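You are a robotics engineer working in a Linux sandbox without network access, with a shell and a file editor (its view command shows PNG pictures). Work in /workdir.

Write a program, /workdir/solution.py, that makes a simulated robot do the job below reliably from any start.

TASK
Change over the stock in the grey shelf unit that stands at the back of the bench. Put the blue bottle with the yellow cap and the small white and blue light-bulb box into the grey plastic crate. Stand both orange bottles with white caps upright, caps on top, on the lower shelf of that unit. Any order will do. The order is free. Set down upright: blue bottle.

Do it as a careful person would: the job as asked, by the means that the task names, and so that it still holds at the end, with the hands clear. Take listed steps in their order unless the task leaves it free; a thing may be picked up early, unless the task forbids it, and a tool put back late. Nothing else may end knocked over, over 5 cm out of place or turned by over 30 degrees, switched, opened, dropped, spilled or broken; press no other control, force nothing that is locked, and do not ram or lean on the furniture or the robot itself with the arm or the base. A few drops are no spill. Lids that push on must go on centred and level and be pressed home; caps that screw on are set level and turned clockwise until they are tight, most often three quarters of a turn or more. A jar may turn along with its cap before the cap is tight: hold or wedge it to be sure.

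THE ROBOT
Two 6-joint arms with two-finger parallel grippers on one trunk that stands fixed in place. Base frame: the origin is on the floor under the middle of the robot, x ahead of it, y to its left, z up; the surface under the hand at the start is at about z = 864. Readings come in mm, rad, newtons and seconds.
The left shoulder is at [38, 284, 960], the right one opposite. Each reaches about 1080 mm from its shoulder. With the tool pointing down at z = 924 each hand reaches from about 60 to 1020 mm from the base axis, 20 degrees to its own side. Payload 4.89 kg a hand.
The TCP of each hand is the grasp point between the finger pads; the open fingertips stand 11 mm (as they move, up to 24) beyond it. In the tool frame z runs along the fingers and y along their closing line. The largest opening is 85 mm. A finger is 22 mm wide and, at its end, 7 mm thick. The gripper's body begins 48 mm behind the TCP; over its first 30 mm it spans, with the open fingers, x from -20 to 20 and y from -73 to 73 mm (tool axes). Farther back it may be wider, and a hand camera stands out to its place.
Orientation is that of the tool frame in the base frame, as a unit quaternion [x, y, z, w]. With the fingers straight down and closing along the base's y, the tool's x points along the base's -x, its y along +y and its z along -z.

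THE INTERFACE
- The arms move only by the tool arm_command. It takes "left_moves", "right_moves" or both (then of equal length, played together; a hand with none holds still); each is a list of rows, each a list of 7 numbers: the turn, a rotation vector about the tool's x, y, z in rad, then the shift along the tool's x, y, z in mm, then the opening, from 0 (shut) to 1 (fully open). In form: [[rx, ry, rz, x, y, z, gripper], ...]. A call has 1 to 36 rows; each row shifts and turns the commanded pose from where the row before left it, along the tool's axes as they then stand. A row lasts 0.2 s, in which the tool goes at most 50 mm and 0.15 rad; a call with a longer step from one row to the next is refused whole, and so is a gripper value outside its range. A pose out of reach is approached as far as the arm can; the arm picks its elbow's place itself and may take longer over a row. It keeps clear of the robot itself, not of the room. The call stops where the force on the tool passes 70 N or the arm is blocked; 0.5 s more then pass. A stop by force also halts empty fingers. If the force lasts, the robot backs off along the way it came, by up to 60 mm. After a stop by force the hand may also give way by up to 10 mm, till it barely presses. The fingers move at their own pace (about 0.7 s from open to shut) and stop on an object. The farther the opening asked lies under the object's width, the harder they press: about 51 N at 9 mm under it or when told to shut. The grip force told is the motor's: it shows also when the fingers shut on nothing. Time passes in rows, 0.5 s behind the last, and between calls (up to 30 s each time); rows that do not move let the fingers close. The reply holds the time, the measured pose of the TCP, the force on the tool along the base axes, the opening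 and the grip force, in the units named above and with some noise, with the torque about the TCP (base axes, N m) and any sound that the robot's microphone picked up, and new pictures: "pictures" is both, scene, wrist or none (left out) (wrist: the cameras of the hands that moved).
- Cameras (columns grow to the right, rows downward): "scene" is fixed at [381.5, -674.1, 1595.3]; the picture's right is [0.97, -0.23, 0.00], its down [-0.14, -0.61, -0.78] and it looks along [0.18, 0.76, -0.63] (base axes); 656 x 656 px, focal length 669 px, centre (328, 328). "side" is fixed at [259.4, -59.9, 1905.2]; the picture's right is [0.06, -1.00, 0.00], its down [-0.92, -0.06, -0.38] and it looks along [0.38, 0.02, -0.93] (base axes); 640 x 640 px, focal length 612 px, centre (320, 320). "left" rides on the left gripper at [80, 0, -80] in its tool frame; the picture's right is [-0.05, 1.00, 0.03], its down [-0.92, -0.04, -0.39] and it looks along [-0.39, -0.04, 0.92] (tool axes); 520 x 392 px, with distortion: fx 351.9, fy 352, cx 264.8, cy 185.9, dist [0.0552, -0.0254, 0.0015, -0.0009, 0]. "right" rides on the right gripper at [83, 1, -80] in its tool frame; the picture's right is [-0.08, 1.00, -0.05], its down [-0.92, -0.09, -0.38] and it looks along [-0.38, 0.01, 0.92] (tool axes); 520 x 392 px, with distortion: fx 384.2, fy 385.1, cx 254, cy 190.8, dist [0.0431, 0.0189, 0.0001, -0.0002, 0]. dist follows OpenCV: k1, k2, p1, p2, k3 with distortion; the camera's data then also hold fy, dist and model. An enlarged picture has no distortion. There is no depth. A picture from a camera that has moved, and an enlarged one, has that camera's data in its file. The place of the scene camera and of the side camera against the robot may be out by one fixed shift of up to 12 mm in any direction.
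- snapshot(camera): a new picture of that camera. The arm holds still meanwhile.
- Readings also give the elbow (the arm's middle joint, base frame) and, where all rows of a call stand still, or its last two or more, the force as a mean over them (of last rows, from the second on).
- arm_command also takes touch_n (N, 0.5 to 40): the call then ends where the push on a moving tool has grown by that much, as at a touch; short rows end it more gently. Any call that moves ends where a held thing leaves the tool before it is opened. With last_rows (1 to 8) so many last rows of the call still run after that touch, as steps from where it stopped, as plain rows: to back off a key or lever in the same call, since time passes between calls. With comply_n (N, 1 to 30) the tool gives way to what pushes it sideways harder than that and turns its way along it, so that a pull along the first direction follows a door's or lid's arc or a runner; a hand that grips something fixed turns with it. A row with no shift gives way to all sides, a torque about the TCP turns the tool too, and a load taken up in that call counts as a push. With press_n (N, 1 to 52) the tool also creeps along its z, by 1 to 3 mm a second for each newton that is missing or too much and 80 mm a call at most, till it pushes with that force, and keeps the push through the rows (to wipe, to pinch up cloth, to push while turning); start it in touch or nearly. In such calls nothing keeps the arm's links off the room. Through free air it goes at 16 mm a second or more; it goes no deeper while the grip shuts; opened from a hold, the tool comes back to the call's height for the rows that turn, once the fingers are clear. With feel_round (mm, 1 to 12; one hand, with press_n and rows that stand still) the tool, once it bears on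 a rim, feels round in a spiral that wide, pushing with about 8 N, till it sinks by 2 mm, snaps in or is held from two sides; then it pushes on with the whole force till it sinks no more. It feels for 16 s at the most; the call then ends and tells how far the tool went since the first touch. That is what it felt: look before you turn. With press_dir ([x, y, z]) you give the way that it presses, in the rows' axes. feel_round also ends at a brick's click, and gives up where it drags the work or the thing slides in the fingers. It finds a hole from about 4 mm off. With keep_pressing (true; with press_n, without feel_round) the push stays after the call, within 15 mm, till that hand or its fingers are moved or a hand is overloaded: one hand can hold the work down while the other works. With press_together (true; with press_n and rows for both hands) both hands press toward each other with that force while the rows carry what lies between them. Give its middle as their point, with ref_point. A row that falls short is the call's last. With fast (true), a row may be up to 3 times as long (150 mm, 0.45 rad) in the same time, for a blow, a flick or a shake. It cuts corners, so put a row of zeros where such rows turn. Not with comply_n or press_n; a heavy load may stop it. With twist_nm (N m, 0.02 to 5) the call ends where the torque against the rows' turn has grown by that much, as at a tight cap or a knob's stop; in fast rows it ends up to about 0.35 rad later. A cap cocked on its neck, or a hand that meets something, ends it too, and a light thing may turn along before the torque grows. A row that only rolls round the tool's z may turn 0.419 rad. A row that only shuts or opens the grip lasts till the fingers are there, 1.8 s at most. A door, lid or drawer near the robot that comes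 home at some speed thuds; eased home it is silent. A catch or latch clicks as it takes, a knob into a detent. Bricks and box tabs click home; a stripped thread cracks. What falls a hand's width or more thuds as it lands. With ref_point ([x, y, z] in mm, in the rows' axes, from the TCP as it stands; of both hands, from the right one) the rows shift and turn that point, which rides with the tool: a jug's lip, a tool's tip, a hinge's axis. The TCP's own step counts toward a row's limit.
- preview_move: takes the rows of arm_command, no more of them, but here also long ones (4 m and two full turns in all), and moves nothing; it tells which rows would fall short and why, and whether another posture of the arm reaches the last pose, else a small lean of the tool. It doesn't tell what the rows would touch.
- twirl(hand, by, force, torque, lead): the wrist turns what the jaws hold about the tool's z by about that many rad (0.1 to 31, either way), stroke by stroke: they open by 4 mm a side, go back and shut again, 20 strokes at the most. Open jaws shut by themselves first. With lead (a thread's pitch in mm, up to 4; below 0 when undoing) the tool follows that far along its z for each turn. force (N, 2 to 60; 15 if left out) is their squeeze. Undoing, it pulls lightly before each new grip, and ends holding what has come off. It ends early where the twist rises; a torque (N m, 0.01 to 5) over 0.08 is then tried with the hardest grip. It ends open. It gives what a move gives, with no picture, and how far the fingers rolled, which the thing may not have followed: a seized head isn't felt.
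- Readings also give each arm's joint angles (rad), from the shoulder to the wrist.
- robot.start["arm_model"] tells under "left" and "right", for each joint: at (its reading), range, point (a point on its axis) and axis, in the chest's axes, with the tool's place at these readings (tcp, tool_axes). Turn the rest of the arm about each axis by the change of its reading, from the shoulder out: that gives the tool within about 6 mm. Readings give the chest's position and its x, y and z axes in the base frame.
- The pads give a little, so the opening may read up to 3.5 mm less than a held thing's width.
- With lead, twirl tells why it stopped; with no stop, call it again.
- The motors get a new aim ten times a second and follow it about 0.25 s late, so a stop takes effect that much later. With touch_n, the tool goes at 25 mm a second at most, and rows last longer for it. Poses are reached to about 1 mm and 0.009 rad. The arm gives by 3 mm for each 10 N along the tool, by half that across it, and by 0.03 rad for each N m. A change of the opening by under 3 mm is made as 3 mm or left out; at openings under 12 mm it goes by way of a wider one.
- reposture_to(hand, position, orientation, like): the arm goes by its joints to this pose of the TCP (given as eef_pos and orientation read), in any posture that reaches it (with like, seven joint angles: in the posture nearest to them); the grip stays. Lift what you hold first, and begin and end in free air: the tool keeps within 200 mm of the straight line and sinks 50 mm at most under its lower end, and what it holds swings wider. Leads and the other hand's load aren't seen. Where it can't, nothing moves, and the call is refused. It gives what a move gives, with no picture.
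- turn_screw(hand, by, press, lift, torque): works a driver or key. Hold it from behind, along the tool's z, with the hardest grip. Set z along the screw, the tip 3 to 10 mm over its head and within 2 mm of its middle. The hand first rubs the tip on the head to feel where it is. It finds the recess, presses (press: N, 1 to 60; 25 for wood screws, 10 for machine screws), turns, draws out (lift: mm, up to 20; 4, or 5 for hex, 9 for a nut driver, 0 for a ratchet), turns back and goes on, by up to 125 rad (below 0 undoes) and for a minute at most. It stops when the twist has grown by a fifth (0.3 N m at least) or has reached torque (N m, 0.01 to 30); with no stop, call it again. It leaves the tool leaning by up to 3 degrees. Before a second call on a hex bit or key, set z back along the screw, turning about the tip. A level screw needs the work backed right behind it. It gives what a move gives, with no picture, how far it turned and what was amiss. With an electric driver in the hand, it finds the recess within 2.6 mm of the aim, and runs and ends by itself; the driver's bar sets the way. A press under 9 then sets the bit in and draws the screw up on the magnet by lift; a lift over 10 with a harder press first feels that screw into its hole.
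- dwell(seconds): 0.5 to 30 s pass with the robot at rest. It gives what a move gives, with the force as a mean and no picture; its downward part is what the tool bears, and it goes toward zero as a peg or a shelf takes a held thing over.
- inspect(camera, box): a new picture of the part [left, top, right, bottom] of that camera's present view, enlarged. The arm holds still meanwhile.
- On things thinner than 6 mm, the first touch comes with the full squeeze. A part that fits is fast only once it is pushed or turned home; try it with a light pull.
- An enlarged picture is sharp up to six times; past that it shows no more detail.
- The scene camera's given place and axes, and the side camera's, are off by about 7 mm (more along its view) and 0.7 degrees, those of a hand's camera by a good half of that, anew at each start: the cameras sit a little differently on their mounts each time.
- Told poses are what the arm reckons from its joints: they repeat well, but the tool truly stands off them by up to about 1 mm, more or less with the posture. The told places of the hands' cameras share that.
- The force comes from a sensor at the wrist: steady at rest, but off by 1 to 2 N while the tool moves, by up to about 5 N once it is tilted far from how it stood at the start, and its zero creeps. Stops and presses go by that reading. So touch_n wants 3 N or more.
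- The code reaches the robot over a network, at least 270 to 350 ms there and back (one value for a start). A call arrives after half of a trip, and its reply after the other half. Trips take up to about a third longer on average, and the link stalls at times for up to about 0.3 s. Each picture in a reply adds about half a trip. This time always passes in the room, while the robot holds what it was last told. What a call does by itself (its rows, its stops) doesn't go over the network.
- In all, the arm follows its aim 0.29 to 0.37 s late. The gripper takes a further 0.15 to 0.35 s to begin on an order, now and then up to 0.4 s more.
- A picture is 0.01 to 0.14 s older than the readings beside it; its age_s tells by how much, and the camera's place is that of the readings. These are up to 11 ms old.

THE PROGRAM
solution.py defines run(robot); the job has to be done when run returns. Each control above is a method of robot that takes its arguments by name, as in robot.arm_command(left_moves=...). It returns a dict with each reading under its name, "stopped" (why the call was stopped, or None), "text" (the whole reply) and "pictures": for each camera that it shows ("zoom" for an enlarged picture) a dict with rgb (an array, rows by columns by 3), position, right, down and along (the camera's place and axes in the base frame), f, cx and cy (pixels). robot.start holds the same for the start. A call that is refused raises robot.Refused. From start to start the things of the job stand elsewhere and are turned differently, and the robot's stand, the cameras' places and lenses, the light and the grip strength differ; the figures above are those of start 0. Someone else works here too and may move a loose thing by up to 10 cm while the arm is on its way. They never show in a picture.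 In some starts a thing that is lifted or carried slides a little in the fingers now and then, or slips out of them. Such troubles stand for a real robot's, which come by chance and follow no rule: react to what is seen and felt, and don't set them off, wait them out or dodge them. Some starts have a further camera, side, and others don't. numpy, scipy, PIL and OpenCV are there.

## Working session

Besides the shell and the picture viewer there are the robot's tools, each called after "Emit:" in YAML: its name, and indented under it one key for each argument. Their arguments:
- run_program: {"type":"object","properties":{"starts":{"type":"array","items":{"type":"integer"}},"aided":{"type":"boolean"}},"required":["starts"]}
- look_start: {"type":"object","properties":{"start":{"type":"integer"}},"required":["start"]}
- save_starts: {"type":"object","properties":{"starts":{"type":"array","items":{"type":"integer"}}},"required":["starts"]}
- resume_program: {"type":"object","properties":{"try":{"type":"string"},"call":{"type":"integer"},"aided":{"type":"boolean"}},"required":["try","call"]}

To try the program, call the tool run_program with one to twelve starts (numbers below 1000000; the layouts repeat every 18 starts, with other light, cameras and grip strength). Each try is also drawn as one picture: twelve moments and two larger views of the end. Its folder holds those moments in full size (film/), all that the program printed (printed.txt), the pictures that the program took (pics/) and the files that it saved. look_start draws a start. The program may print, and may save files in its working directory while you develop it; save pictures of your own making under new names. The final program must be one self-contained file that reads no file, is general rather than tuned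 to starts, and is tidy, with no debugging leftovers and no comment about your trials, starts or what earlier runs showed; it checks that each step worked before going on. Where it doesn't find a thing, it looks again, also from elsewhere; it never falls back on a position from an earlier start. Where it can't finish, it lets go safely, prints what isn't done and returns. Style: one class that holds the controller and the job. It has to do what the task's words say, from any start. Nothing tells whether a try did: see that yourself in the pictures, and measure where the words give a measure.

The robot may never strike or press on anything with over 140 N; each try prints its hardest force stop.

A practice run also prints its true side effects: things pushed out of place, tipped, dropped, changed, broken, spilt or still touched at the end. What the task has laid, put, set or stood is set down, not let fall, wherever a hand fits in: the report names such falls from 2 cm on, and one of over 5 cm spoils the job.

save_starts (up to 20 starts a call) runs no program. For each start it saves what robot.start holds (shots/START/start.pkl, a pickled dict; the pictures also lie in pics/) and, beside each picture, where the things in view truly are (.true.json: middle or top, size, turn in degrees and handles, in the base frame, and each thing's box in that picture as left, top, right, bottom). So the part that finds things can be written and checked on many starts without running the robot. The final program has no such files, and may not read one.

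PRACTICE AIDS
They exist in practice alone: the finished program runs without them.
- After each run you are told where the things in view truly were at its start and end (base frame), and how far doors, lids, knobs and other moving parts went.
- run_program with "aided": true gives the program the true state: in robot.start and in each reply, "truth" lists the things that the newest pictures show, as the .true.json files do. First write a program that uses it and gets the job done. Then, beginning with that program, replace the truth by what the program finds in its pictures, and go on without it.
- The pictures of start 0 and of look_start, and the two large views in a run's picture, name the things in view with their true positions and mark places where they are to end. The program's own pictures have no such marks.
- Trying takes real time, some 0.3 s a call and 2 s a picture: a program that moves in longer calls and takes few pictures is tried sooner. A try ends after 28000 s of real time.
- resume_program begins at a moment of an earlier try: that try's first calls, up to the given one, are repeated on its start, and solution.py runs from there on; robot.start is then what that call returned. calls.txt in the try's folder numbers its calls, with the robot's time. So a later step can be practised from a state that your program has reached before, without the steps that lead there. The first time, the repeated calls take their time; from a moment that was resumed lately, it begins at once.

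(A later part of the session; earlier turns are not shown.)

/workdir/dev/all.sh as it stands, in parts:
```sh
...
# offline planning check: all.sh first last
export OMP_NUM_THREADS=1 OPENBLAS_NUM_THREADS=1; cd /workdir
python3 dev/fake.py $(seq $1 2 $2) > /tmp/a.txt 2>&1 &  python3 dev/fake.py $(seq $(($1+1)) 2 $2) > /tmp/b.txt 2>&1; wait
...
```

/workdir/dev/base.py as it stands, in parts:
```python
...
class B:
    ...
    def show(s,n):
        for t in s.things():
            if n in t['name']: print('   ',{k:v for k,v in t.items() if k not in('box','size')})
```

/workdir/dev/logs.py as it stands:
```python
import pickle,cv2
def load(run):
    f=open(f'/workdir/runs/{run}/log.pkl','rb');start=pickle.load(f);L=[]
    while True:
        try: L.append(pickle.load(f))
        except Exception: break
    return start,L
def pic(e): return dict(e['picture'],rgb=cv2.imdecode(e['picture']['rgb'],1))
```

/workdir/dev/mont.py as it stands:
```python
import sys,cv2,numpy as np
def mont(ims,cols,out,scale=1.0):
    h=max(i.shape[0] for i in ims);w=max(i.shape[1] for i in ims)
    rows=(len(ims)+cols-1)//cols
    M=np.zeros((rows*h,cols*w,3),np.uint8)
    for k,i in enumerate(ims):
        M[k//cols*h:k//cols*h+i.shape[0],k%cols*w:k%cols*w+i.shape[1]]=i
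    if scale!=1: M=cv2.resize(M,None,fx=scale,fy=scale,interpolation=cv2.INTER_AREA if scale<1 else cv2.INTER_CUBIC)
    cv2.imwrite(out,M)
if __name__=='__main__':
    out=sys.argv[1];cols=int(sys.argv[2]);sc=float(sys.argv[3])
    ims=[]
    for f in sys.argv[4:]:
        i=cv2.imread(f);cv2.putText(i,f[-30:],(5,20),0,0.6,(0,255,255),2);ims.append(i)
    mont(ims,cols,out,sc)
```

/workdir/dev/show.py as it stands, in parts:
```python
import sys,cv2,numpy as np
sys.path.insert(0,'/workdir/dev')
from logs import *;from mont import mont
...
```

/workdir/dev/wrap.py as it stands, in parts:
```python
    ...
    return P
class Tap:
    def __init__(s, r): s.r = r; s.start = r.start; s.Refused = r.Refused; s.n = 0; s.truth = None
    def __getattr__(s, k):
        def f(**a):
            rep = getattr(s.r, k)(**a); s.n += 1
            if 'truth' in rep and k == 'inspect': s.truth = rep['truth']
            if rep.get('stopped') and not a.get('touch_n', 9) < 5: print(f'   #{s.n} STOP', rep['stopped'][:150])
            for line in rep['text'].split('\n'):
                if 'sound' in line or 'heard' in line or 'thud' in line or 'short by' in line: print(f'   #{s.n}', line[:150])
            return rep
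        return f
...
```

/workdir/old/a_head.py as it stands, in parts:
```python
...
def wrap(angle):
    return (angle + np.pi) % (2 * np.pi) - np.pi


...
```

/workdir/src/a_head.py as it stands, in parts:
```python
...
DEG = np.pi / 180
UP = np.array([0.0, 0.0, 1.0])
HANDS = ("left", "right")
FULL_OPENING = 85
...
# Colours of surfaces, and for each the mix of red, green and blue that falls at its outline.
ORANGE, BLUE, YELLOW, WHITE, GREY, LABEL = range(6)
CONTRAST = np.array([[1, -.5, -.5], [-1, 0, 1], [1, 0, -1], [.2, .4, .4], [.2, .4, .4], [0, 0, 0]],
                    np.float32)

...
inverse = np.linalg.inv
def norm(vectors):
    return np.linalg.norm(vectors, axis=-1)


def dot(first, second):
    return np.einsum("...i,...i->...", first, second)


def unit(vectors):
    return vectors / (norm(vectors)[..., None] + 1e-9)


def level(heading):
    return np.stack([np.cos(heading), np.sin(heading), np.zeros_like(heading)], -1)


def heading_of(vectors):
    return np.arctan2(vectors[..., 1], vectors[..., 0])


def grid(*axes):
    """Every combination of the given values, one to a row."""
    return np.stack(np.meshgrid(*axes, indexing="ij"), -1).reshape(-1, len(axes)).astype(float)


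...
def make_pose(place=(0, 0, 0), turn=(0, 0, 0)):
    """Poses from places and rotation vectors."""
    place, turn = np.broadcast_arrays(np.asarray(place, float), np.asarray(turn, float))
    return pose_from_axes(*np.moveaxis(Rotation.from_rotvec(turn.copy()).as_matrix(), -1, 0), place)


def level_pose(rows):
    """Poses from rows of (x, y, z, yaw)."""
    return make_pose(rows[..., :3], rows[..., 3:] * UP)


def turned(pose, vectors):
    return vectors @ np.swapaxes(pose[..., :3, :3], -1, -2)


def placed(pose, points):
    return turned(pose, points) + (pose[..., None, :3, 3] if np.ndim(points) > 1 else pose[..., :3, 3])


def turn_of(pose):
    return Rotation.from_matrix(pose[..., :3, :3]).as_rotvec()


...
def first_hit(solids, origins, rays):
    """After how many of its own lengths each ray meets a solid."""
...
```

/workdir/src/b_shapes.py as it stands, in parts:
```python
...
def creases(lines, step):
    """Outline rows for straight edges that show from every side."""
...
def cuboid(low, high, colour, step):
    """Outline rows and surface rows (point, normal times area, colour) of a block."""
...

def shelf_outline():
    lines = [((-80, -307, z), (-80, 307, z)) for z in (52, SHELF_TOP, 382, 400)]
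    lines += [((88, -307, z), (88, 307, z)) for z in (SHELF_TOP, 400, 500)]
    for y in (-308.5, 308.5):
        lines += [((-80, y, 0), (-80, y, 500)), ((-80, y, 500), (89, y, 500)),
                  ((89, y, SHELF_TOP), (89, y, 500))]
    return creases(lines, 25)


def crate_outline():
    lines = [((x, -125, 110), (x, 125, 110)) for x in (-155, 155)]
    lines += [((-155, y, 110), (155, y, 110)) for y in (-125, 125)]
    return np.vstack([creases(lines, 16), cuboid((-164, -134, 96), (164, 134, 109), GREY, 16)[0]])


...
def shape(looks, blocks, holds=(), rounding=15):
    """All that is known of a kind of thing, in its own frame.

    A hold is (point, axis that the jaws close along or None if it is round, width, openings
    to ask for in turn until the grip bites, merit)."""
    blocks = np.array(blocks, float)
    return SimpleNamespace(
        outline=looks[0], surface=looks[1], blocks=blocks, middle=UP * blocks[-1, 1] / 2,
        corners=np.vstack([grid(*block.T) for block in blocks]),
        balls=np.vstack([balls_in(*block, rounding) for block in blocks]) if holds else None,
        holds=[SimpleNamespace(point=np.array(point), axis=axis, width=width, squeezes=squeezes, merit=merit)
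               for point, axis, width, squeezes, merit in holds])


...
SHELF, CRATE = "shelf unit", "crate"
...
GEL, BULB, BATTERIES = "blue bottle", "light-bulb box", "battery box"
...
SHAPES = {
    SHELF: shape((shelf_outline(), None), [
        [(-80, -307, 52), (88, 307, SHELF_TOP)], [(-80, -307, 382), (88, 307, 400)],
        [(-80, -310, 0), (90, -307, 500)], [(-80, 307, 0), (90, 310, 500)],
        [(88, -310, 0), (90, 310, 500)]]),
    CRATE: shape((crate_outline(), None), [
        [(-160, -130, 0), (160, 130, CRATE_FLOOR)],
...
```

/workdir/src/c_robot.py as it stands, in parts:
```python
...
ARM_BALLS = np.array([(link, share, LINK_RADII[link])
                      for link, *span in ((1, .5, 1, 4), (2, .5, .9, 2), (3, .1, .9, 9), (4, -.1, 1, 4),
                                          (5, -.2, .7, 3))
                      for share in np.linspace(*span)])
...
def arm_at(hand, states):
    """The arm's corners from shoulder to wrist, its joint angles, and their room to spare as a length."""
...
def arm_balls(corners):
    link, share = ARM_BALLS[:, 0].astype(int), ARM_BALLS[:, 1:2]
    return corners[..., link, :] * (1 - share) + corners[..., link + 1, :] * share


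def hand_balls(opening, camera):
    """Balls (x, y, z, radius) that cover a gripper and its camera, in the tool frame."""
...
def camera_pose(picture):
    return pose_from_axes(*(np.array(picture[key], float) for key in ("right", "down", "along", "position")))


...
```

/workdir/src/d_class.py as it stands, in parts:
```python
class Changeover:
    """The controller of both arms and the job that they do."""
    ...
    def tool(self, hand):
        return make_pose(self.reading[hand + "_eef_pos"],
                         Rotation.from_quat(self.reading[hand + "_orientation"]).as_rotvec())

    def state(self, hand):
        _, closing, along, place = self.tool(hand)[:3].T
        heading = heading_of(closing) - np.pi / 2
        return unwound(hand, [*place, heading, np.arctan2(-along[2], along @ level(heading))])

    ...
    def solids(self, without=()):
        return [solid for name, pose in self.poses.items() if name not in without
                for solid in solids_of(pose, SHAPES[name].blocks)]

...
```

View /workdir/pics/show.png

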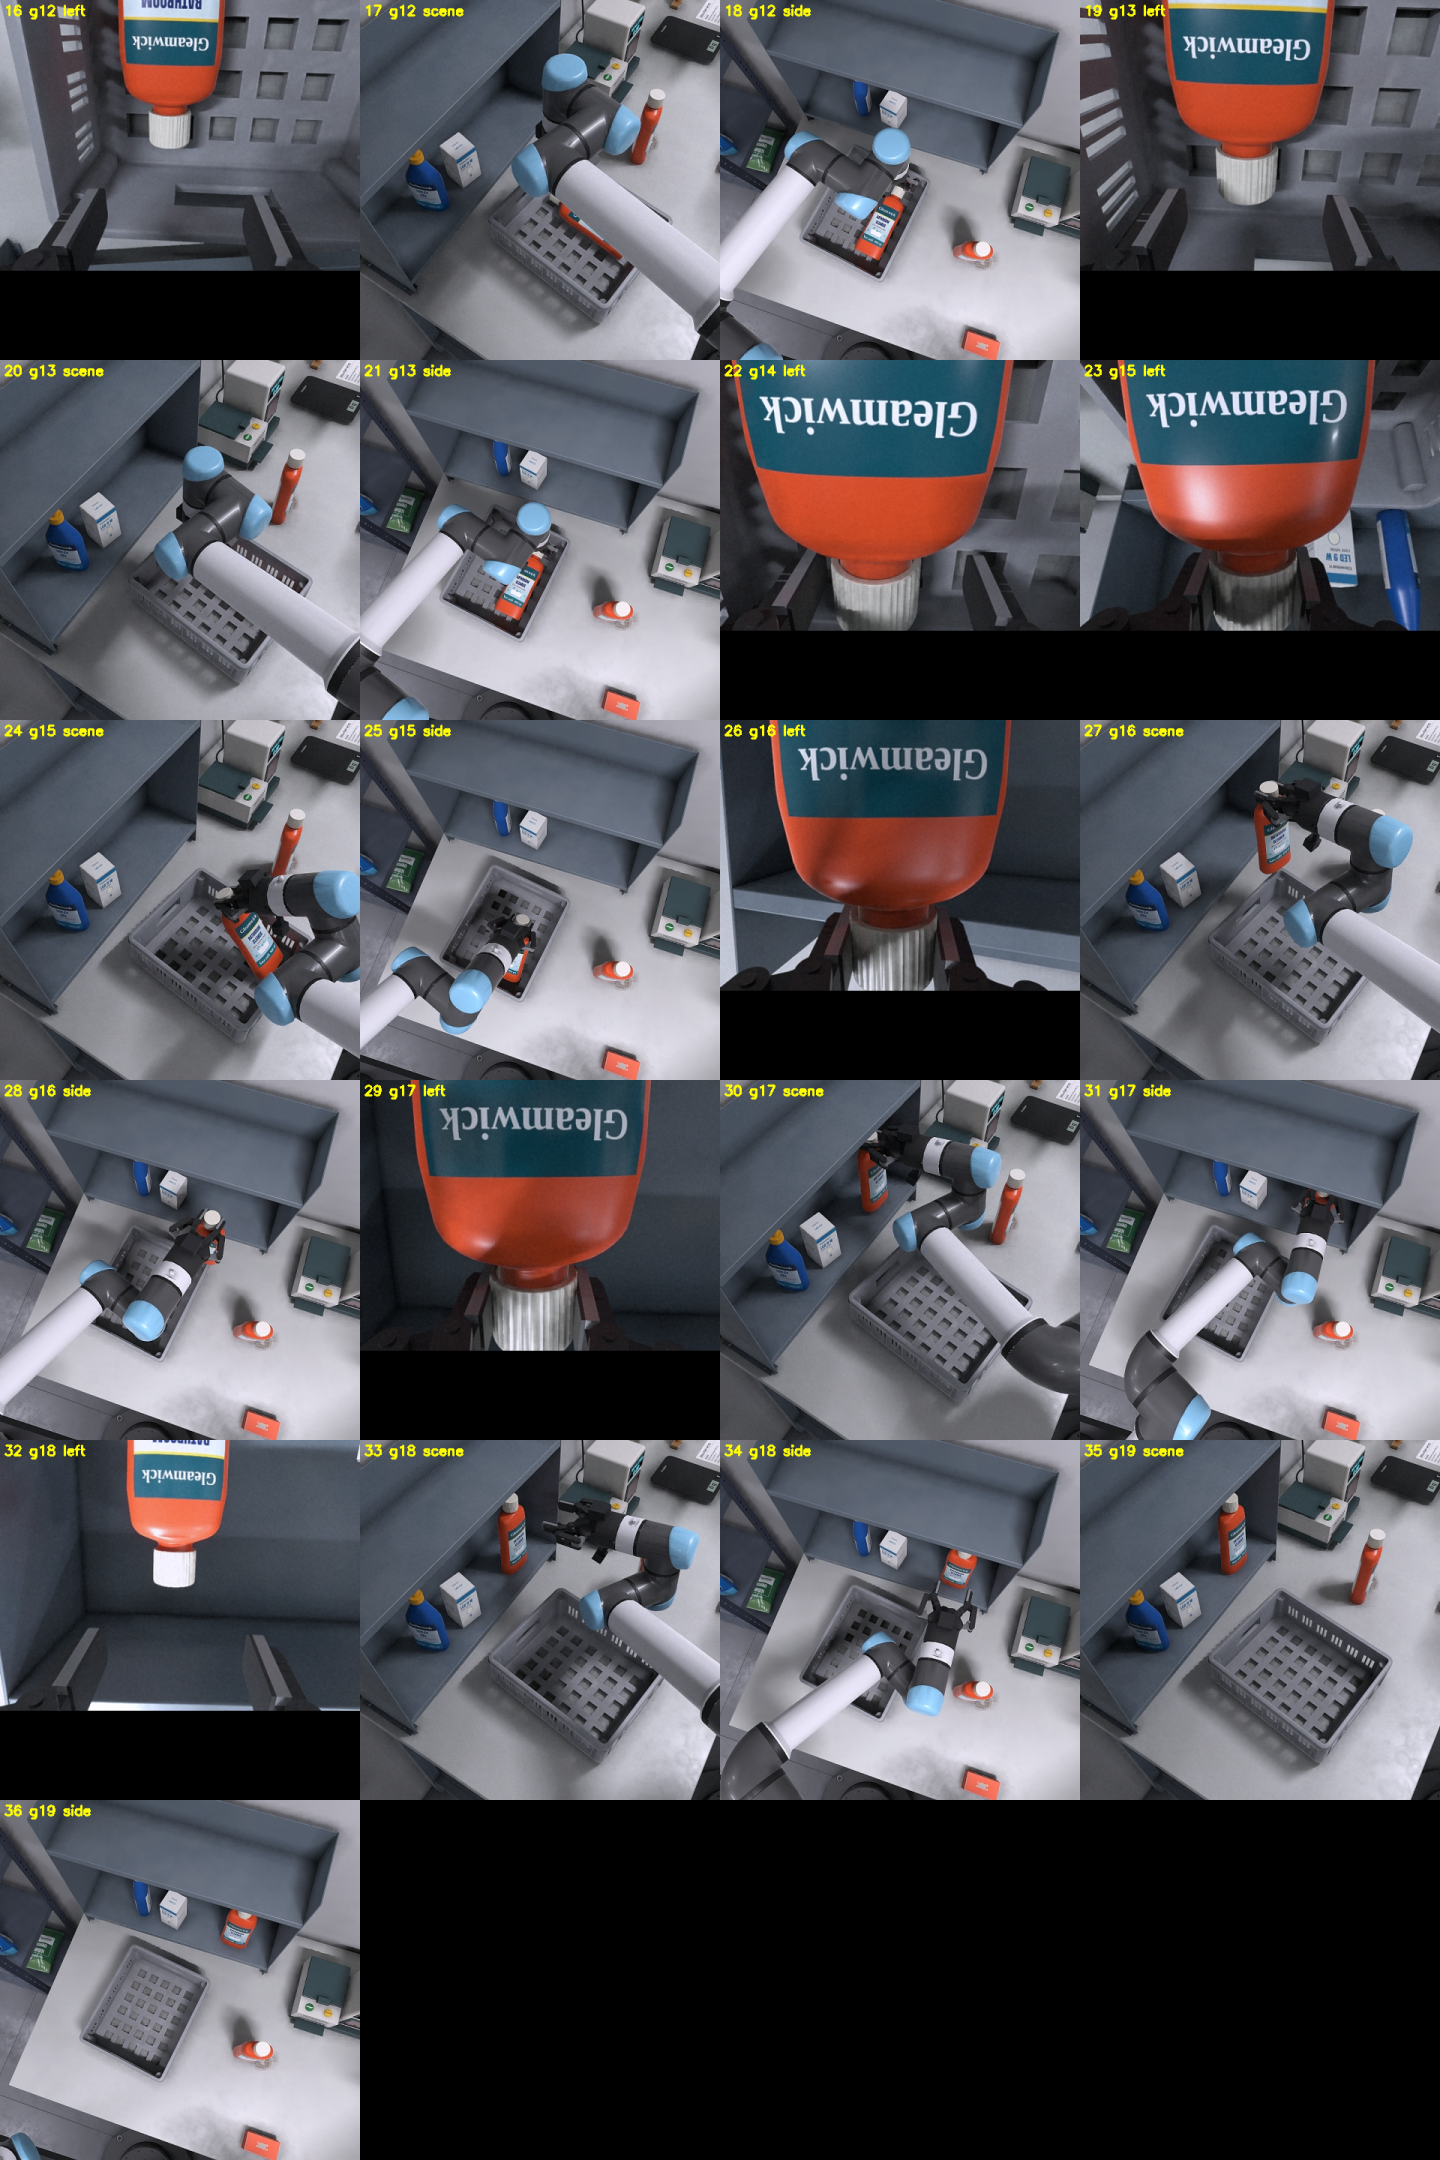

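```bash
cd /workdir && cat > src/e_vision.py <<'EOF'
    # ---- Pictures ----

    def look(self, cameras):
        """New views, free of distortion."""
        views = []
        for camera in cameras:
            box = [0, 0, *self.cameras[camera]["rgb"].shape[1::-1]]
            views.append(self.make_view(camera, self.robot.inspect(camera=camera, box=box)["pictures"]["zoom"]))
        return views

    def make_view(self, camera, picture):
        """A picture with its camera's data, a map for each colour, and the depth of the robot's own parts."""
        rgb = cv2.GaussianBlur(picture["rgb"].astype(np.float32), (0, 0), .8)
        view = SimpleNamespace(camera=camera, told=inverse(camera_pose(picture)), focal=picture["f"],
                               centre=np.float32([picture["cx"], picture["cy"]]) - .5, rgb=rgb,
                               robot=np.full(rgb.shape[:2], np.inf, np.float32))
        balls = []
        for hand in HANDS:
            parts = hand_balls(min(self.reading[hand + "_grip_width"], FULL_OPENING), self.lenses[hand])
            balls += zip(placed(self.into(view) @ self.tool(hand), parts[:, :3]), parts[:, 3])
            balls += zip(placed(self.into(view), arm_balls(arm_at(hand, self.state(hand)).corners)), ARM_BALLS[:, 2])
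        round_about = unit(grid(*[(-2, -1, 0, 1, 2)] * 3))
        for centre, radius in sorted(balls, key=lambda ball: -ball[0][2]):
            points = centre + round_about * (radius + 3 + centre[2] / 100)
            if points[:, 2].min() > 15:
                cv2.fillConvexPoly(view.robot, cv2.convexHull(np.int32(self.pixels(view, points))), centre[2])
        return view

    def into(self, view):
        """The way from the base frame into a view's camera."""
        return self.mounts[view.camera] @ view.told

    @staticmethod
    def pixels(view, points):
        return view.centre + view.focal * points[..., :2] / np.maximum(points[..., 2:], 1)
EOF
cat > dev/off.py <<'EOF'
"""offline helpers: load the class from src and feed it logged views"""
import os
os.environ['OMP_NUM_THREADS']=os.environ['OPENBLAS_NUM_THREADS']='1'
import sys,glob,pickle,time,json
sys.path.insert(0,'/workdir/dev')
from logs import load,pic
from mont import mont
exec(''.join(open(f).read() for f in sorted(glob.glob('/workdir/src/[a-f]_*.py'))))
exec(open('/workdir/dev/wrap.py').read().replace('@AIDED@','False').split('class Tap')[0])
cv2.setNumThreads(1)
RUNS=sorted(os.path.basename(os.path.dirname(p)) for p in glob.glob('/workdir/runs/009*/log.pkl'))
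def job(start): return Changeover(SimpleNamespace(start=start,Refused=OSError))
def view_of(J,e):
    J.reading=e['reading'];v=J.make_view(e['camera'],pic(e));v.e=e;return v
def diff(n,a,b,pt=None):
    pt=SHAPES[n].middle if pt is None else pt
    dy=(heading_of(b[:3,0])-heading_of(a[:3,0]))/DEG;m=90 if n==BULB else 360 if n==SHELF else 180
    return np.r_[placed(b,pt)-placed(a,pt),np.arccos(np.clip(a[:3,2]@b[:3,2],-1,1))/DEG,(dy+m/2)%m-m/2]
EOF
cat > /tmp/c.py <<'EOF'
exec(open('/workdir/dev/off.py').read())
import collections
out=[]
for run in RUNS:
    st,L=load(run);J=job(st);D=collections.defaultdict(list)
    for e in L[:60]:
        v=view_of(J,e);P={**e['poses'],**e['truth']};J.poses=P
        hsv=cv2.cvtColor(v.rgb,cv2.COLOR_RGB2HSV)
        eye=inverse(J.into(v))[:3,3]
        for n in P:
            if n==SHELF: S=np.c_[grid(np.arange(-50,60,25),np.arange(-280,281,40),[71,401]),np.zeros((150,2)),np.ones(150),np.full(150,7)];S=np.vstack([S,np.c_[grid([87],np.arange(-280,281,40),np.arange(100,360,50)),-np.ones(90),np.zeros((90,2)),np.full(90,8)]])
            elif n==CRATE: continue
            else: S=SHAPES[n].surface
            p=placed(P[n],S[:,:3]);nn=unit(turned(P[n],S[:,3:6]))
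            ok=dot(nn,unit(eye-p))>.6
            ok&=first_hit(J.solids([n] if n!=SHELF else []),eye,p-eye)>1
            c=placed(J.into(v),p);uv=np.rint(J.pixels(v,c)).astype(int);h,w=v.robot.shape
            ok&=(uv>0).all(1)&(uv<(w,h)).all(1)&(c[:,2]>15)
            uv=uv[ok];k=S[ok,6];ok=v.robot[uv[:,1],uv[:,0]]>c[ok,2];uv=uv[ok];k=k[ok]
            for col in set(k):
                x=hsv[uv[k==col,1],uv[k==col,0]]
                if len(x)>=4:
                    x[:,0]=(x[:,0]+60)%360-60;D[n[-9:],int(col)].append(np.median(x,0))
    out.append(D)
for k in sorted(set(k for D in out for k in D)):
    X=np.vstack([D[k] for D in out if k in D]);print(k,len(X));
    print('   H',np.percentile(X[:,0],[1,5,50,95,99]),'S',100*np.percentile(X[:,1],[1,5,50,95,99]),'V',np.percentile(X[:,2],[1,5,50,95,99]))
EOF
python3 /tmp/c.py
```

```text
('-bulb box', 3) 507
   H [-22.1  31.8 164.7 259.3 274.3] S [ 2.7  3.6  8.2 13.6 19.6] V [ 71.8  88.1 164.4 211.5 248.7]
('ge bottle', 0) 1023
   H [ -1.8   7.9  12.4 153.1 214.1] S [ 8.2 20.9 71.7 81.  84.2] V [ 56.1  75.3 163.9 219.9 233.7]
('ge bottle', 4) 866
   H [-21.7  -8.9  81.4 184.9 228.8] S [ 1.4  2.2  8.4 18.1 46.4] V [ 56.1  68.1 192.  252.  254.4]
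('ge bottle', 5) 994
   H [  6.5   8.8  82.2 204.  216.4] S [ 6.2  8.  27.5 73.8 79.3] V [ 63.4  85.2 156.4 217.3 228.8]
('helf unit', 7) 415
   H [164.3 177.5 202.9 221.6 224.4] S [ 7.9  9.1 21.  27.6 29.3] V [ 37.1  59.9  93.9 110.9 115. ]
('helf unit', 8) 256
   H [173.9 178.3 199.3 223.5 225.5] S [ 9.6 11.3 20.9 26.5 28.8] V [28.5 36.9 50.5 79.9 83.6]
('ttery box', 0) 281
   H [ 7.5  8.  19.8 25.3 26.2] S [35.9 40.7 73.1 80.3 81.9] V [104.1 121.5 208.  248.  249.9]
('ue bottle', 1) 489
   H [208.  209.2 215.5 220.3 221.8] S [24.  39.7 74.6 82.1 85.3] V [ 47.7  53.9 102.3 143.5 191.1]
('ue bottle', 2) 320
   H [ 33.8  35.2  40.2 192.9 201.8] S [ 5.7  6.3 71.7 83.5 86.7] V [ 27.7  29.2 116.6 188.6 237.1]
('ue bottle', 5) 412
   H [ 36.6  37.6 174.1 232.2 258.9] S [ 4.8  6.5 23.6 83.8 85.5] V [ 45.4  56.9 122.7 173.7 214.8]
```

```bash
cd /workdir && cat > src/e_vision.py <<'EOF'
    # ---- Pictures ----

    def look(self, cameras):
        """New views from some cameras, free of distortion."""
        boxes = {camera: [0, 0, *self.cameras[camera]["rgb"].shape[1::-1]] for camera in cameras}
        return [self.make_view(camera, self.robot.inspect(camera=camera, box=box)["pictures"]["zoom"])
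                for camera, box in boxes.items()]

    def make_view(self, camera, picture):
        """A picture with its camera's data, its match with each colour, and the depth of the robot in it."""
        rgb = cv2.GaussianBlur(np.float32(picture["rgb"]), (0, 0), .8)
        view = SimpleNamespace(camera=camera, told=inverse(camera_pose(picture)), focal=float(picture["f"]),
                               centre=np.float32([picture["cx"], picture["cy"]]) - .5, rgb=rgb,
                               matches=colour_matches(rgb), robot=np.full(rgb.shape[:2], np.inf, np.float32))
        balls = []
        for hand in HANDS:
            gripper = hand_balls(min(self.reading[hand + "_grip_width"], FULL_OPENING), self.lenses[hand])
            arm = arm_balls(arm_at(hand, self.state(hand)).corners)
            balls += zip(placed(self.into(view) @ self.tool(hand), gripper[:, :3]), gripper[:, 3])
            balls += zip(placed(self.into(view), arm), ARM_BALLS[:, 2])
        all_round = unit(grid(*[np.arange(-2, 3)] * 3))
        for centre, radius in sorted(balls, key=lambda ball: -ball[0][2]):
            points = centre + all_round * (radius + 2.5 + centre[2] / 100)
            if points[:, 2].min() > 15:
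                cv2.fillConvexPoly(view.robot, cv2.convexHull(np.int32(self.pixels(view, points))), centre[2])
        return view

    def into(self, view):
        """The way from the base frame into a view's camera."""
        return self.mounts[view.camera] @ view.told

    @staticmethod
    def pixels(view, points):
        return view.centre + view.focal * points[..., :2] / np.maximum(points[..., 2:], 1)

    def lookup(self, view, points):
        """The row and column at which points show, and whether they are in the picture and clear of the robot."""
        column, row = np.moveaxis(np.int32(self.pixels(view, points) + .5), -1, 0)
        height, width = view.robot.shape
        inside = (column > 1) & (column < width - 2) & (row > 1) & (row < height - 2) & (points[..., 2] > 15)
        spots = row.clip(0, height - 1), column.clip(0, width - 1)
        return spots, inside & (view.robot[spots] > points[..., 2])

    def depths(self, view, solids, pixels):
        """How far along a camera's axis the nearest solid lies at each of some pixels."""
        camera = inverse(self.into(view))
        rays = np.c_[(pixels - view.centre) / view.focal, np.ones(len(pixels))]
        return first_hit(solids, camera[:3, 3], turned(camera, rays))

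    @staticmethod
    def contour(rows, poses):
        """The outline points of a shape at poses in a camera's frame: pose number, point, normal and colour."""
        eyes = -np.einsum("nji,nj->ni", poses[:, :3, :3], poses[:, :3, 3])
        one = eyes @ rows[:, 6:9].T - dot(rows[:, 0:3], rows[:, 6:9])
        other = eyes @ rows[:, 9:12].T - dot(rows[:, 3:6], rows[:, 9:12])
        on = np.nonzero(one * other < 0)
        poses, rows, share = poses[on[0]], rows[on[1]], (one[on] / (one[on] - other[on]))[:, None]
        points = dot(poses[:, :3, :3], (rows[:, 0:3] + share * (rows[:, 3:6] - rows[:, 0:3]))[:, None])
        normals = dot(poses[:, :2, :3], (rows[:, 6:9] + share * (rows[:, 9:12] - rows[:, 6:9]))[:, None])
        return on[0], points + poses[:, :3, 3], unit(normals), np.int32(rows[:, 12])

    # ---- Fitting shapes to pictures ----

    def edges(self, name, view, reach):
        """The points of a thing's outline, each with its offset to the picture's edge within reach."""
        _, points, normals, colours = self.contour(SHAPES[name].outline, (self.into(view) @ self.poses[name])[None])
        shown = self.lookup(view, points)[1]
        if shown.any():
            hiding = self.solids([] if name in (SHELF, CRATE) else [name])
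            shown &= self.depths(view, hiding, self.pixels(view, points)) > points[:, 2] - 14
        if shown.sum() < 5:
            return None
        points, normals, colours = points[shown], normals[shown], colours[shown]
        scale = view.focal / np.median(points[:, 2])
        span = int(np.clip(reach * scale, 3, 45))
        steps = np.arange(-span - 2, span + 3)
        spots = self.pixels(view, points)[:, None] + steps[:, None] * normals[:, None]
        sideways = (normals[:, ::-1] * [1, -1])[:, None]
        strips = sum(cv2.remap(view.rgb, np.float32(spots + shift * sideways), None, cv2.INTER_LINEAR,
                               borderMode=cv2.BORDER_REPLICATE) for shift in (-2, 0, 2)) / 3
        fall = -np.gradient(dot(strips, CONTRAST[colours, None]), axis=1)
        fall = np.maximum(fall, -fall * REVERSED[colours, None])
        before, here, after = fall[:, :-2], fall[:, 1:-1], fall[:, 2:]
        peaks = here / (here + 4) * ((here >= before) & (here > after) & (here > .8))
        offsets = steps[1:-1] + np.clip((after - before) / (2 * (2 * here - before - after) + 1e-6), -.5, .5)

        # The points first vote for one shift of the whole outline; each then takes its edge near that.
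        soft = np.max([maximum_filter1d(peaks, 2 * k + 1, axis=1) * np.exp(-(k / (1 + span / 6)) ** 2)
                       for k in range(2 + span // 3)], 0)
        shifts = grid(*[np.linspace(-span, span, 21)] * 2)
        shifts = shifts[norm(shifts) <= span]
        each = np.arange(len(points))
        votes = soft[each, np.rint(shifts @ normals.T).astype(int) + span + 1].mean(1)
        shift = shifts[np.argmax(votes * (1 - .15 * (norm(shifts) / span) ** 2))]
        weights = peaks * np.exp(-((offsets - (normals @ shift)[:, None]) / (1.5 + span / 3)) ** 2)
        best = each, weights.argmax(1)
        return SimpleNamespace(points=points, normals=normals, offsets=offsets[best], weights=weights[best],
                               noise=.6 * np.hypot(1, scale))

    def freedom(self, name):
        """The frame in which a fit moves a thing, and how far it may turn and shift along each axis of it."""
        if self.load and self.load.name == name:
            return self.tool(self.load.hand), [.02, .1, .02, 2, 1, 2]
        return make_pose(self.middle(name)), [.0005, .0005, .1, 3, 3, .5 if self.surveyed else 3]

    def fit(self, names, views, reaches, cameras=()):
        """Moves things, and turns and shifts cameras on their mounts, until outlines and edges agree."""
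        pivots, spreads = map(list, zip(*map(self.freedom, names)))
        spreads += [np.repeat((.007, 4) if camera in HANDS else (.013, 12), 3) for camera in cameras]
        stiffness = np.diag(np.ravel(spreads) ** -2.0)
        total = np.ravel([np.r_[turn_of(pose), pose[:3, 3]]
                          for pose in [np.eye(4)] * len(names) + [self.mounts[camera] for camera in cameras]])
        for reach in reaches:
            equations = [np.zeros((1, len(total) + 2))]
            for (number, name), view in product(enumerate(names), views):
                found = self.edges(name, view, reach)
                if found is None:
                    continue
                points, back = found.points, inverse(self.into(view) @ pivots[number])
                pull = np.c_[found.normals, -dot(found.normals, points[:, :2]) / points[:, 2]]
                pull *= view.focal / points[:, 2:] / found.noise
                slopes = np.zeros((len(points), len(spreads), 6))
                slopes[:, number] = np.c_[np.cross(placed(back, points), turned(back, pull)), turned(back, pull)]
                if view.camera in cameras:
                    slopes[:, len(names) + cameras.index(view.camera)] = np.c_[np.cross(points, pull), pull]
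                equations.append(np.c_[found.weights * min(1, 30 / len(points)), found.offsets / found.noise,
                                       slopes.reshape(len(points), -1)])
            equations = np.vstack(equations)
            weights, offsets, slopes = equations[:, 0], equations[:, 1], equations[:, 2:]
            trust = weights
            for tolerance in (6, 3, 2, 1.5, 1.5):
                step = np.linalg.solve(slopes.T * trust @ slopes + stiffness,
                                       slopes.T @ (trust * offsets) - stiffness @ total)
                trust = weights / (1 + ((offsets - slopes @ step) / tolerance) ** 2) ** 2
            total += step
            moves = make_pose(step.reshape(-1, 6)[:, 3:], step.reshape(-1, 6)[:, :3])
            for name, pivot, move in zip(names, pivots, moves):
                self.poses[name] = pivot @ move @ inverse(pivot) @ self.poses[name]
            for camera, move in zip(cameras, moves[len(names):]):
                self.mounts[camera] = move @ self.mounts[camera]

    def judge(self, name, views):
        """A function that tells, for poses of a thing, how much the views speak for each and how much they show.

        A full view counts one. Outlines may be off by a slack, and only a share of the shape may be used."""
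        shape, others = SHAPES[name], self.solids([name])
        depths = []
        for view in views:
            rows, columns = (np.arange(0, size, 4) + 1.5 for size in view.robot.shape)
            depths.append(self.depths(view, others, grid(rows, columns)[:, ::-1]).reshape(len(rows), -1) + 15)

        def rate(poses, slack, share=1):
            outline, surface = (rows[:int(share * len(rows))] for rows in (shape.outline, shape.surface))
            evidence, shown = np.zeros((2, len(poses)))
            for view, depth in zip(views, depths):
                def lookup(points):
                    spots, free = self.lookup(view, points)
                    return spots, free & (depth[spots[0] // 4, spots[1] // 4] > points[..., 2])

                local = np.float32(self.into(view) @ poses)
                parts = []
                if len(surface):
                    points = placed(local, surface[:, :3])
                    areas = np.maximum(-dot(turned(local, surface[:, 3:6]), points), 0) / norm(points) ** 3
                    spots, free = lookup(points)
                    areas *= free / (areas.sum(1, keepdims=True) + 1e-12)
                    parts.append([dot(areas, view.matches[(*spots, np.int32(surface[:, 6]))]), areas.sum(1)])
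                number, points, normals, colours = self.contour(outline, local)
                weights = 1 / np.bincount(number)[number]
                free = lookup(points)[1]
                number, points, normals, colours, weights = (a[free] for a in (number, points, normals, colours, weights))
                falls = []
                for way in (normals, normals[:, ::-1] * np.float32([1, -1])):
                    way = np.pad(way, ((0, 0), (0, 1))) * (slack + points[:, 2:] / view.focal)
                    inner, outer = (view.rgb[self.lookup(view, points + side * way)[0]] for side in (-1, 1))
                    fall = dot(inner - outer, CONTRAST[colours])
                    falls.append(fall / (abs(fall) + 12))
                scores = np.maximum(falls[0], -falls[0] * REVERSED[colours]) - abs(falls[1])
                parts.append([np.bincount(number, weights * values, len(poses)) for values in (scores, 1)])
                evidence += np.mean(parts, 0)[0]
                shown += np.mean(parts, 0)[1]
                self.parts = parts
            return evidence, shown
        return rate
EOF
python3 - <<'EOF'
import re
p='/workdir/src/a_head.py';s=open(p).read()
s=s.replace('''                    np.float32)
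''','''                    np.float32)
REVERSED = np.float32([0, 0, 0, .3, 1, 0])  # how much an outline counts where that mix rises instead
''',1)
s+='''def colour_matches(rgb):
    """For each pixel and each colour, how well the two agree, from -1 to 1."""
    hue, saturation, value = cv2.split(cv2.cvtColor(rgb, cv2.COLOR_RGB2HSV))
    orange, blue, yellow = (np.minimum((width - abs((hue - middle + 180) % 360 - 180)) / 4, (saturation - .42) / .1)
                            for middle, width in ((10, 21), (220, 18), (45, 18)))
    grey = (.35 - saturation) / .1
    white = np.minimum(grey, (value - 90) / 60)
    return np.float16(np.dstack([orange, blue, yellow, white, grey, -np.maximum(orange, blue)]).clip(-1, 1))


'''
open(p,'w').write(s)
p='/workdir/src/b_shapes.py';s=open(p).read()
s=s.replace('''    blocks = np.array(blocks, float)
    return SimpleNamespace(
        outline=looks[0], surface=looks[1],''','''    blocks = np.array(blocks, float)
    outline, surface = map(np.random.default_rng(0).permutation, looks)
    return SimpleNamespace(
        outline=outline, surface=surface,''')
s=s.replace('(shelf_outline(), None)','(shelf_outline(), [])').replace('(crate_outline(), None)','(crate_outline(), [])')
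open(p,'w').write(s)
EOF
tail -15 src/a_head.py
cat > dev/calib_truth.py <<'EOF'
exec(open('/workdir/dev/off.py').read())
out={}
for run in RUNS:
    st,L=load(run);J=job(st);t=time.time()
    V=[view_of(J,e) for e in L if e['group']<=10];t1=time.time()
    T={}
    for v in V: T.update(v.e['truth'])
    J.poses=dict(T)
    J.fit(list(J.poses),V,(20,14,10,7,5,4,3),list(J.cameras))
    print(run,'%.1f %.1f'%(t1-t,time.time()-t1),' | '.join('%s %s'%(n[:3],' '.join('%.1f'%x for x in diff(n,T[n],J.poses[n])[[0,1,2,4]])) for n in SHAPES if n in T))
    out[run]=(J.mounts,J.poses)
pickle.dump(out,open('/workdir/dev/cal.pkl','wb'))
print({n:(len(s.outline),len(s.surface)) for n,s in SHAPES.items()})
EOF
python3 dev/calib_truth.py
```

```text
        enter, leave = (middle - spread).max(0), (middle + spread).min(0)
        nearest = np.where((enter < leave) & (enter > 0), np.minimum(nearest, enter), nearest)
    return nearest


def colour_matches(rgb):
    """For each pixel and each colour, how well the two agree, from -1 to 1."""
    hue, saturation, value = cv2.split(cv2.cvtColor(rgb, cv2.COLOR_RGB2HSV))
    orange, blue, yellow = (np.minimum((width - abs((hue - middle + 180) % 360 - 180)) / 4, (saturation - .42) / .1)
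                            for middle, width in ((10, 21), (220, 18), (45, 18)))
    grey = (.35 - saturation) / .1
    white = np.minimum(grey, (value - 90) / 60)
    return np.float16(np.dstack([orange, blue, yellow, white, grey, -np.maximum(orange, blue)]).clip(-1, 1))


009_start100 0.5 1.3 she 0.5 0.3 -0.9 0.1 | cra -0.1 -0.5 1.5 -0.2 | fir 0.0 -0.6 0.9 -0.5 | sec 0.3 -0.7 0.3 -0.3 | blu -0.5 -0.7 0.7 0.6 | lig 0.8 0.1 -0.1 -0.3 | bat 0.2 -1.4 -2.2 -0.4
009_start101 0.4 1.3 she 0.1 -0.6 -1.9 -0.1 | cra -1.1 -0.7 0.8 -0.2 | fir -0.8 0.0 0.4 0.1 | sec -0.6 -0.7 0.3 -0.1 | blu 0.3 -0.0 -0.3 -0.9 | lig -0.4 -0.1 0.1 0.9 | bat 0.6 -1.5 -2.5 -0.8
009_start102 0.4 1.5 she 2.1 0.4 0.6 0.0 | cra 1.1 0.5 1.2 0.2 | fir 1.4 -0.1 -0.4 -0.4 | sec 2.4 1.1 -0.3 0.2 | blu 2.2 1.6 1.2 -0.3 | lig 2.7 0.7 -0.1 -1.3 | bat 2.5 -0.2 -0.7 -0.2
009_start103 0.4 1.3 she 1.2 -0.8 -1.8 0.2 | cra 0.5 -0.0 0.7 0.5 | fir -0.4 -0.5 0.7 0.3 | sec -0.1 -0.2 0.2 0.5 | blu 0.2 -0.5 0.8 -0.2 | lig 0.1 -0.0 1.1 -0.7 | bat 0.9 -1.9 -2.7 0.9
009_start104 0.4 1.2 she -1.0 1.8 -1.1 -0.4 | cra -0.3 -0.2 0.9 0.1 | fir -0.3 -0.0 0.3 -0.7 | sec -0.3 0.1 2.2 0.4 | blu -1.1 0.6 0.7 1.1 | lig 0.0 1.1 0.3 -0.5 | bat -0.2 -0.6 -1.0 -0.7
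009_start106 0.4 1.0 she 2.1 0.5 -0.8 -0.0 | cra 1.4 0.9 1.2 0.2 | fir 0.6 0.5 1.5 -1.5 | sec 0.9 1.4 0.8 0.4 | blu 1.4 0.3 1.1 -0.5 | lig 1.8 0.9 0.0 0.5
009_start109 0.4 1.2 she 0.7 0.2 -3.1 0.3 | cra 0.1 -0.9 -0.5 0.4 | fir 0.4 0.3 -0.6 0.4 | sec 0.2 -0.5 0.5 -0.3 | blu 0.3 -0.3 -1.3 -1.0 | lig 1.0 -0.1 -0.9 1.2 | bat 0.7 0.6 -2.6 0.1
009_start110 0.3 1.4 she -0.8 1.3 -1.1 -0.2 | cra -1.0 0.2 1.0 0.3 | fir -0.4 0.4 0.5 -1.1 | sec -1.5 0.7 1.7 0.4 | blu -1.5 0.4 0.8 -0.1 | lig 0.2 -0.0 0.5 0.8 | bat -0.2 -0.4 -1.8 -0.0
009_start111 0.4 1.1 she 0.7 0.9 -2.9 0.3 | cra -0.3 0.7 0.9 0.3 | fir 0.0 1.0 1.1 1.0 | sec -0.5 0.8 0.2 0.5 | blu -1.2 0.9 0.0 -2.0 | lig 0.1 1.2 -0.1 0.2
009_start113 0.4 1.1 she -0.2 1.8 -0.2 -0.4 | cra 0.2 -0.5 1.3 0.2 | fir 0.8 1.3 2.3 1.0 | sec -0.2 0.3 0.7 0.2 | blu -0.1 0.3 1.8 1.1 | lig 0.1 0.8 1.6 0.0 | bat 0.8 0.9 0.5 -0.7
009_start114 0.4 1.3 she 0.3 0.3 -0.2 0.3 | cra -0.3 -0.1 1.3 -0.4 | fir 0.1 -0.1 1.0 -0.9 | sec 0.1 -0.3 -0.1 -0.3 | blu 1.1 0.2 1.0 -0.0 | lig 0.8 0.3 0.1 0.5 | bat 0.1 -0.2 -1.2 0.2
009_start116 0.4 1.4 she 0.9 -1.4 -1.1 0.2 | cra 0.2 -1.1 1.3 0.1 | fir 0.0 -0.3 0.8 -0.7 | sec -0.2 -0.2 1.2 0.3 | blu -0.2 -0.9 1.4 -1.2 | lig 0.6 -1.0 0.1 0.6 | bat 0.9 -2.5 -0.3 0.0
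{'shelf unit': (504, 0), 'crate': (280, 0), 'first orange bottle': (1600, 560), 'second orange bottle': (1600, 560), 'blue bottle': (1340, 480), 'light-bulb box': (84, 96), 'battery box': (68, 96)}
```

```bash
cd /workdir && cat >> src/e_vision.py <<'EOF'

    # ---- Finding things ----

    def search(self, name, guesses, rate, slack):
        """The best pose near any of many guesses, which are thinned out and shaken ever more finely."""
        poses = guesses
        for share, keep in ((.12, 3000), (.5, 100)):
            batches = np.array_split(poses, len(poses) // 2000 + 1)
            poses = poses[np.argsort(-np.concatenate([rate(batch, slack, share)[0] for batch in batches]))[:keep]]
        size = norm(SHAPES[name].corners[:, :2]).max()
        for slack, keep in zip(np.geomspace(slack, 3, 6), (60, 40, 25, 15, 10, 1)):
            poses = np.repeat(poses, 10, 0)
            shakes = self.random.normal(size=(len(poses), 4)) * slack * (.6, .6, .3, .6 / size)
            shakes[::10] = 0
            pivots = make_pose(placed(poses, SHAPES[name].middle))
            poses = pivots @ level_pose(shakes) @ inverse(pivots) @ poses
            poses = poses[np.argsort(-rate(poses, slack)[0])[:keep]]
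        return poses[0]
EOF
cat > /tmp/s.py <<'EOF'
exec(open('/workdir/dev/off.py').read())
d,b,h=grid(np.arange(650,1400,35),np.arange(-70,71,2)*DEG,np.arange(-36,37,6)*DEG).T
G=level_pose(np.c_[level(b)*d[:,None]+860*UP,b+h]);print(len(G))
for run in RUNS:
    st,L=load(run);J=job(st)
    V=[view_of(J,e) for e in L if e['group']<=1]
    T={}
    for v in V: T.update(v.e['truth'])
    s=run
    for cams in (('scene','left','right','side'),('scene','left','right'),('scene',),('left','right')):
        t=time.time();rate=J.judge(SHELF,[v for v in V if v.camera in cams])
        p=J.search(SHELF,G,rate,30)
        s+=' | %.1fs %s %.2f/%.1f true %.2f'%(time.time()-t,diff(SHELF,T[SHELF],p)[[0,1,2,4]].round().astype(int),*np.ravel(rate(p[None],10)),rate(T[SHELF][None],10)[0][0])
    print(s)
EOF
python3 /tmp/s.py
```

```text
20306
009_start100 | 2.9s [ 7  4 -6  0] 1.13/3.2 true 1.04 | 2.1s [ 5  5 -4  0] 0.86/2.2 true 0.76 | 0.6s [ 8 -3 -8  0] 0.26/0.7 true 0.21 | 1.3s [-2  4 -2  0] 0.54/1.5 true 0.54
009_start101 | 2.7s [ -3   4 -14   0] 0.94/2.9 true 0.87 | 2.0s [ -3   4 -11   0] 0.68/2.1 true 0.62 | 0.8s [-10   0 -13   0] 0.25/0.8 true 0.20 | 1.3s [  3   0 -12   1] 0.47/1.4 true 0.42
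009_start102 | 2.5s [-3 -2  1  1] 1.04/3.0 true 1.12 | 1.9s [-1  1 -7  0] 0.74/2.5 true 0.83 | 0.7s [-30   7 -10   1] 0.33/0.8 true 0.23 | 1.4s [4 2 1 1] 0.54/1.6 true 0.60
009_start103 | 2.7s [  9  -9 -19   0] 0.88/2.5 true 0.83 | 1.8s [  9  -8 -19   0] 0.60/1.8 true 0.51 | 0.7s [  6 -12 -10   0] 0.26/0.7 true 0.22 | 1.3s [  0   8 -18   1] 0.34/1.1 true 0.29
009_start104 | 3.1s [ -3  12 -10  -1] 1.04/3.0 true 0.93 | 2.0s [-3  1 -8  0] 0.64/2.0 true 0.67 | 0.8s [-4 23 -9 -1] 0.32/0.8 true 0.22 | 1.2s [-4  2  1  0] 0.45/1.2 true 0.45
009_start106 | 2.5s [-15 -25  -2   0] 0.93/2.6 true 0.69 | 2.0s [-11 -44  -1  -1] 0.60/1.8 true 0.46 | 0.7s [ 366 -153   -4  -41] 0.28/0.9 true 0.12 | 1.2s [-1 -7 -6  0] 0.44/1.2 true 0.33
009_start109 | 2.8s [-10   4  -3   1] 0.84/2.8 true 0.75 | 2.0s [-7 -8 -3  1] 0.61/1.9 true 0.51 | 0.7s [-259  381   14    1] 0.23/0.9 true 0.24 | 1.1s [-11   5   0   1] 0.33/1.1 true 0.28
009_start110 | 2.5s [-7 -6  3  1] 1.00/3.0 true 0.98 | 1.9s [-2 -7  0  0] 0.76/2.1 true 0.70 | 0.8s [-7 -6  4  1] 0.37/0.9 true 0.37 | 1.2s [ 2  1 -2  0] 0.36/1.2 true 0.33
009_start111 | 2.6s [ 6  8 -7  0] 0.87/3.0 true 0.77 | 1.9s [ 5 -2 -7  1] 0.64/2.3 true 0.55 | 0.7s [ 2 37 19  1] 0.31/1.0 true 0.24 | 1.1s [ 3 -4 -6  0] 0.37/1.3 true 0.31
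009_start113 | 2.5s [  4   3 -16   0] 1.12/2.8 true 0.87 | 1.8s [  4   4 -15   0] 0.77/1.9 true 0.58 | 0.7s [-3 28 -1  0] 0.33/0.8 true 0.27 | 1.1s [  4   6 -17   0] 0.46/1.1 true 0.31
009_start114 | 2.5s [ 3  6 -4  1] 1.05/3.3 true 0.91 | 2.0s [-1  7 -3  2] 0.70/2.3 true 0.60 | 0.6s [  2   5 -20   2] 0.22/0.7 true 0.16 | 1.4s [ 0 10 -3  1] 0.54/1.6 true 0.44
009_start116 | 2.7s [ -9   0 -12   0] 1.07/3.1 true 0.86 | 1.9s [-15  30  -3   1] 0.75/2.1 true 0.65 | 0.7s [ -4  11 -15   0] 0.33/0.8 true 0.25 | 1.2s [ 0 13 -2  0] 0.48/1.3 true 0.40
```

```bash
cd /workdir && python3 - <<'EOF'
p='/workdir/src/a_head.py';s=open(p).read()
s=s.replace('ORANGE, BLUE, YELLOW, WHITE, GREY, LABEL = range(6)','ORANGE, BLUE, YELLOW, WHITE, GREY, DARK, LABEL = range(7)')
s=s.replace('''np.array([[1, -.5, -.5], [-1, 0, 1], [1, 0, -1], [.2, .4, .4], [.2, .4, .4], [0, 0, 0]],
                    np.float32)''','np.float32([[1, -.5, -.5], [-1, 0, 1], [1, 0, -1], [.2, .4, .4], [.2, .4, .4]])')
s=s.replace('''    white = np.minimum(grey, (value - 90) / 60)
''','''    white, dark = np.minimum(grey, [(value - 90) / 60, (135 - value) / 30])
''').replace('white, grey, -np','white, grey, dark, -np')
open(p,'w').write(s)
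p='/workdir/src/b_shapes.py';s=open(p).read()
s=s.replace('def shelf_outline():','def shelf_looks():').replace('''    return creases(lines, 25)
''','''    return creases(lines, 25), cuboid((-80, -310, 52), (90, 310, 430), DARK, 25)[1]
''').replace('(shelf_outline(), [])','shelf_looks()')
open(p,'w').write(s)
EOF
cat > /tmp/s.py <<'EOF'
exec(open('/workdir/dev/off.py').read())
d,b,h=grid(np.arange(650,1400,35),np.arange(-70,71,2)*DEG,np.arange(-36,37,6)*DEG).T
G=level_pose(np.c_[level(b)*d[:,None]+860*UP,b+h]);print(len(G))
for run in RUNS:
    st,L=load(run);J=job(st)
    V=[view_of(J,e) for e in L if e['group']<=1]
    T={}
    for v in V: T.update(v.e['truth'])
    s=run
    far=G[norm(placed(G,SHAPES[SHELF].corners)-placed(T[SHELF],SHAPES[SHELF].corners)).max(1)>250]
    for cams in (('scene','left','right','side'),('scene','left','right'),('scene',)):
        t=time.time();rate=J.judge(SHELF,[v for v in V if v.camera in cams])
        p=J.search(SHELF,G,rate,30);q=J.search(SHELF,far,rate,30)
        s+=' | %s %.2f/%.1f false %.2f/%.1f %d'%(diff(SHELF,T[SHELF],p)[[0,1,2,4]].round().astype(int),*np.ravel(rate(p[None],6)),*np.ravel(rate(q[None],6)),norm(diff(SHELF,T[SHELF],q)[:3]))
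    print(s)
EOF
python3 /tmp/s.py
```

```text
20306
009_start100 | [ 9 15 -8  0] 2.06/3.4 false 1.59/3.2 71 | [ 8 16 -8  0] 1.55/2.5 false 1.29/2.6 148 | [ 8 29 -7  0] 0.49/0.7 false 0.43/0.8 166
009_start101 | [ -3  15 -11  -1] 1.76/3.0 false 1.70/3.3 100 | [-196  158   -3   46] 1.29/2.6 false 1.30/2.5 251 | [-12  51 -13   3] 0.43/0.8 false 0.42/0.8 834
009_start102 | [  3   2 -20   2] 1.91/3.3 false 1.79/3.4 61 | [10 12 -3  1] 1.53/2.6 false 1.50/2.7 166 | [-46  -8  -6   2] 0.56/0.9 false 0.50/0.9 153
009_start103 | [ -6 -24   1   0] 1.62/2.8 false 1.38/2.5 103 | [-257  411   -4   76] 1.22/2.1 false 1.04/1.9 308 | [  7 -11 -13   0] 0.47/0.8 false 0.43/0.8 278
009_start104 | [-26  39  10   0] 1.68/3.0 false 1.44/3.1 193 | [-26  37  11   1] 1.11/2.0 false 1.17/2.2 588 | [  27 -189   -4    7] 0.50/0.9 false 0.49/1.0 391
009_start106 | [-16 -26  -1   0] 1.66/2.7 false 1.53/2.8 34 | [-36 -65  12  -1] 1.20/1.9 false 1.04/2.0 25 | [-18 -35   4   1] 0.41/0.6 false 0.41/0.7 90
009_start109 | [-12   9  -5   0] 1.81/2.9 false 1.46/2.7 176 | [ -3  33 -21   1] 1.25/1.9 false 1.15/2.3 316 | [ -1 496 -17 -13] 0.54/1.0 false 0.54/1.0 536
009_start110 | [-6 -1  3  0] 2.00/3.1 false 1.73/3.5 68 | [-11 -13   3   2] 1.49/2.3 false 1.31/2.5 158 | [ -6 -20   4   0] 0.64/0.9 false 0.55/0.9 409
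009_start111 | [12 95 -8  0] 1.56/3.1 false 1.53/3.3 255 | [14 98 -8 -1] 1.26/2.3 false 1.23/2.4 212 | [ 3 68 13 -2] 0.55/1.0 false 0.51/0.9 228
009_start113 | [ 15  -1 -24   0] 1.60/2.8 false 1.33/2.8 86 | [  4  10 -15  -1] 1.14/2.0 false 0.95/2.0 242 | [-5 26  3  0] 0.57/0.8 false 0.43/0.9 271
009_start114 | [-1 42 -2 -2] 1.87/3.5 false 1.65/3.3 154 | [-21 120   9   2] 1.30/2.5 false 1.25/2.5 235 | [-119  159    8   53] 0.48/0.9 false 0.49/0.9 189
009_start116 | [-24 -17  -4   1] 1.87/3.2 false 1.62/3.2 136 | [-18  -2   0   4] 1.36/2.2 false 1.25/2.4 115 | [-13  22   7   0] 0.52/0.8 false 0.49/0.9 254
```

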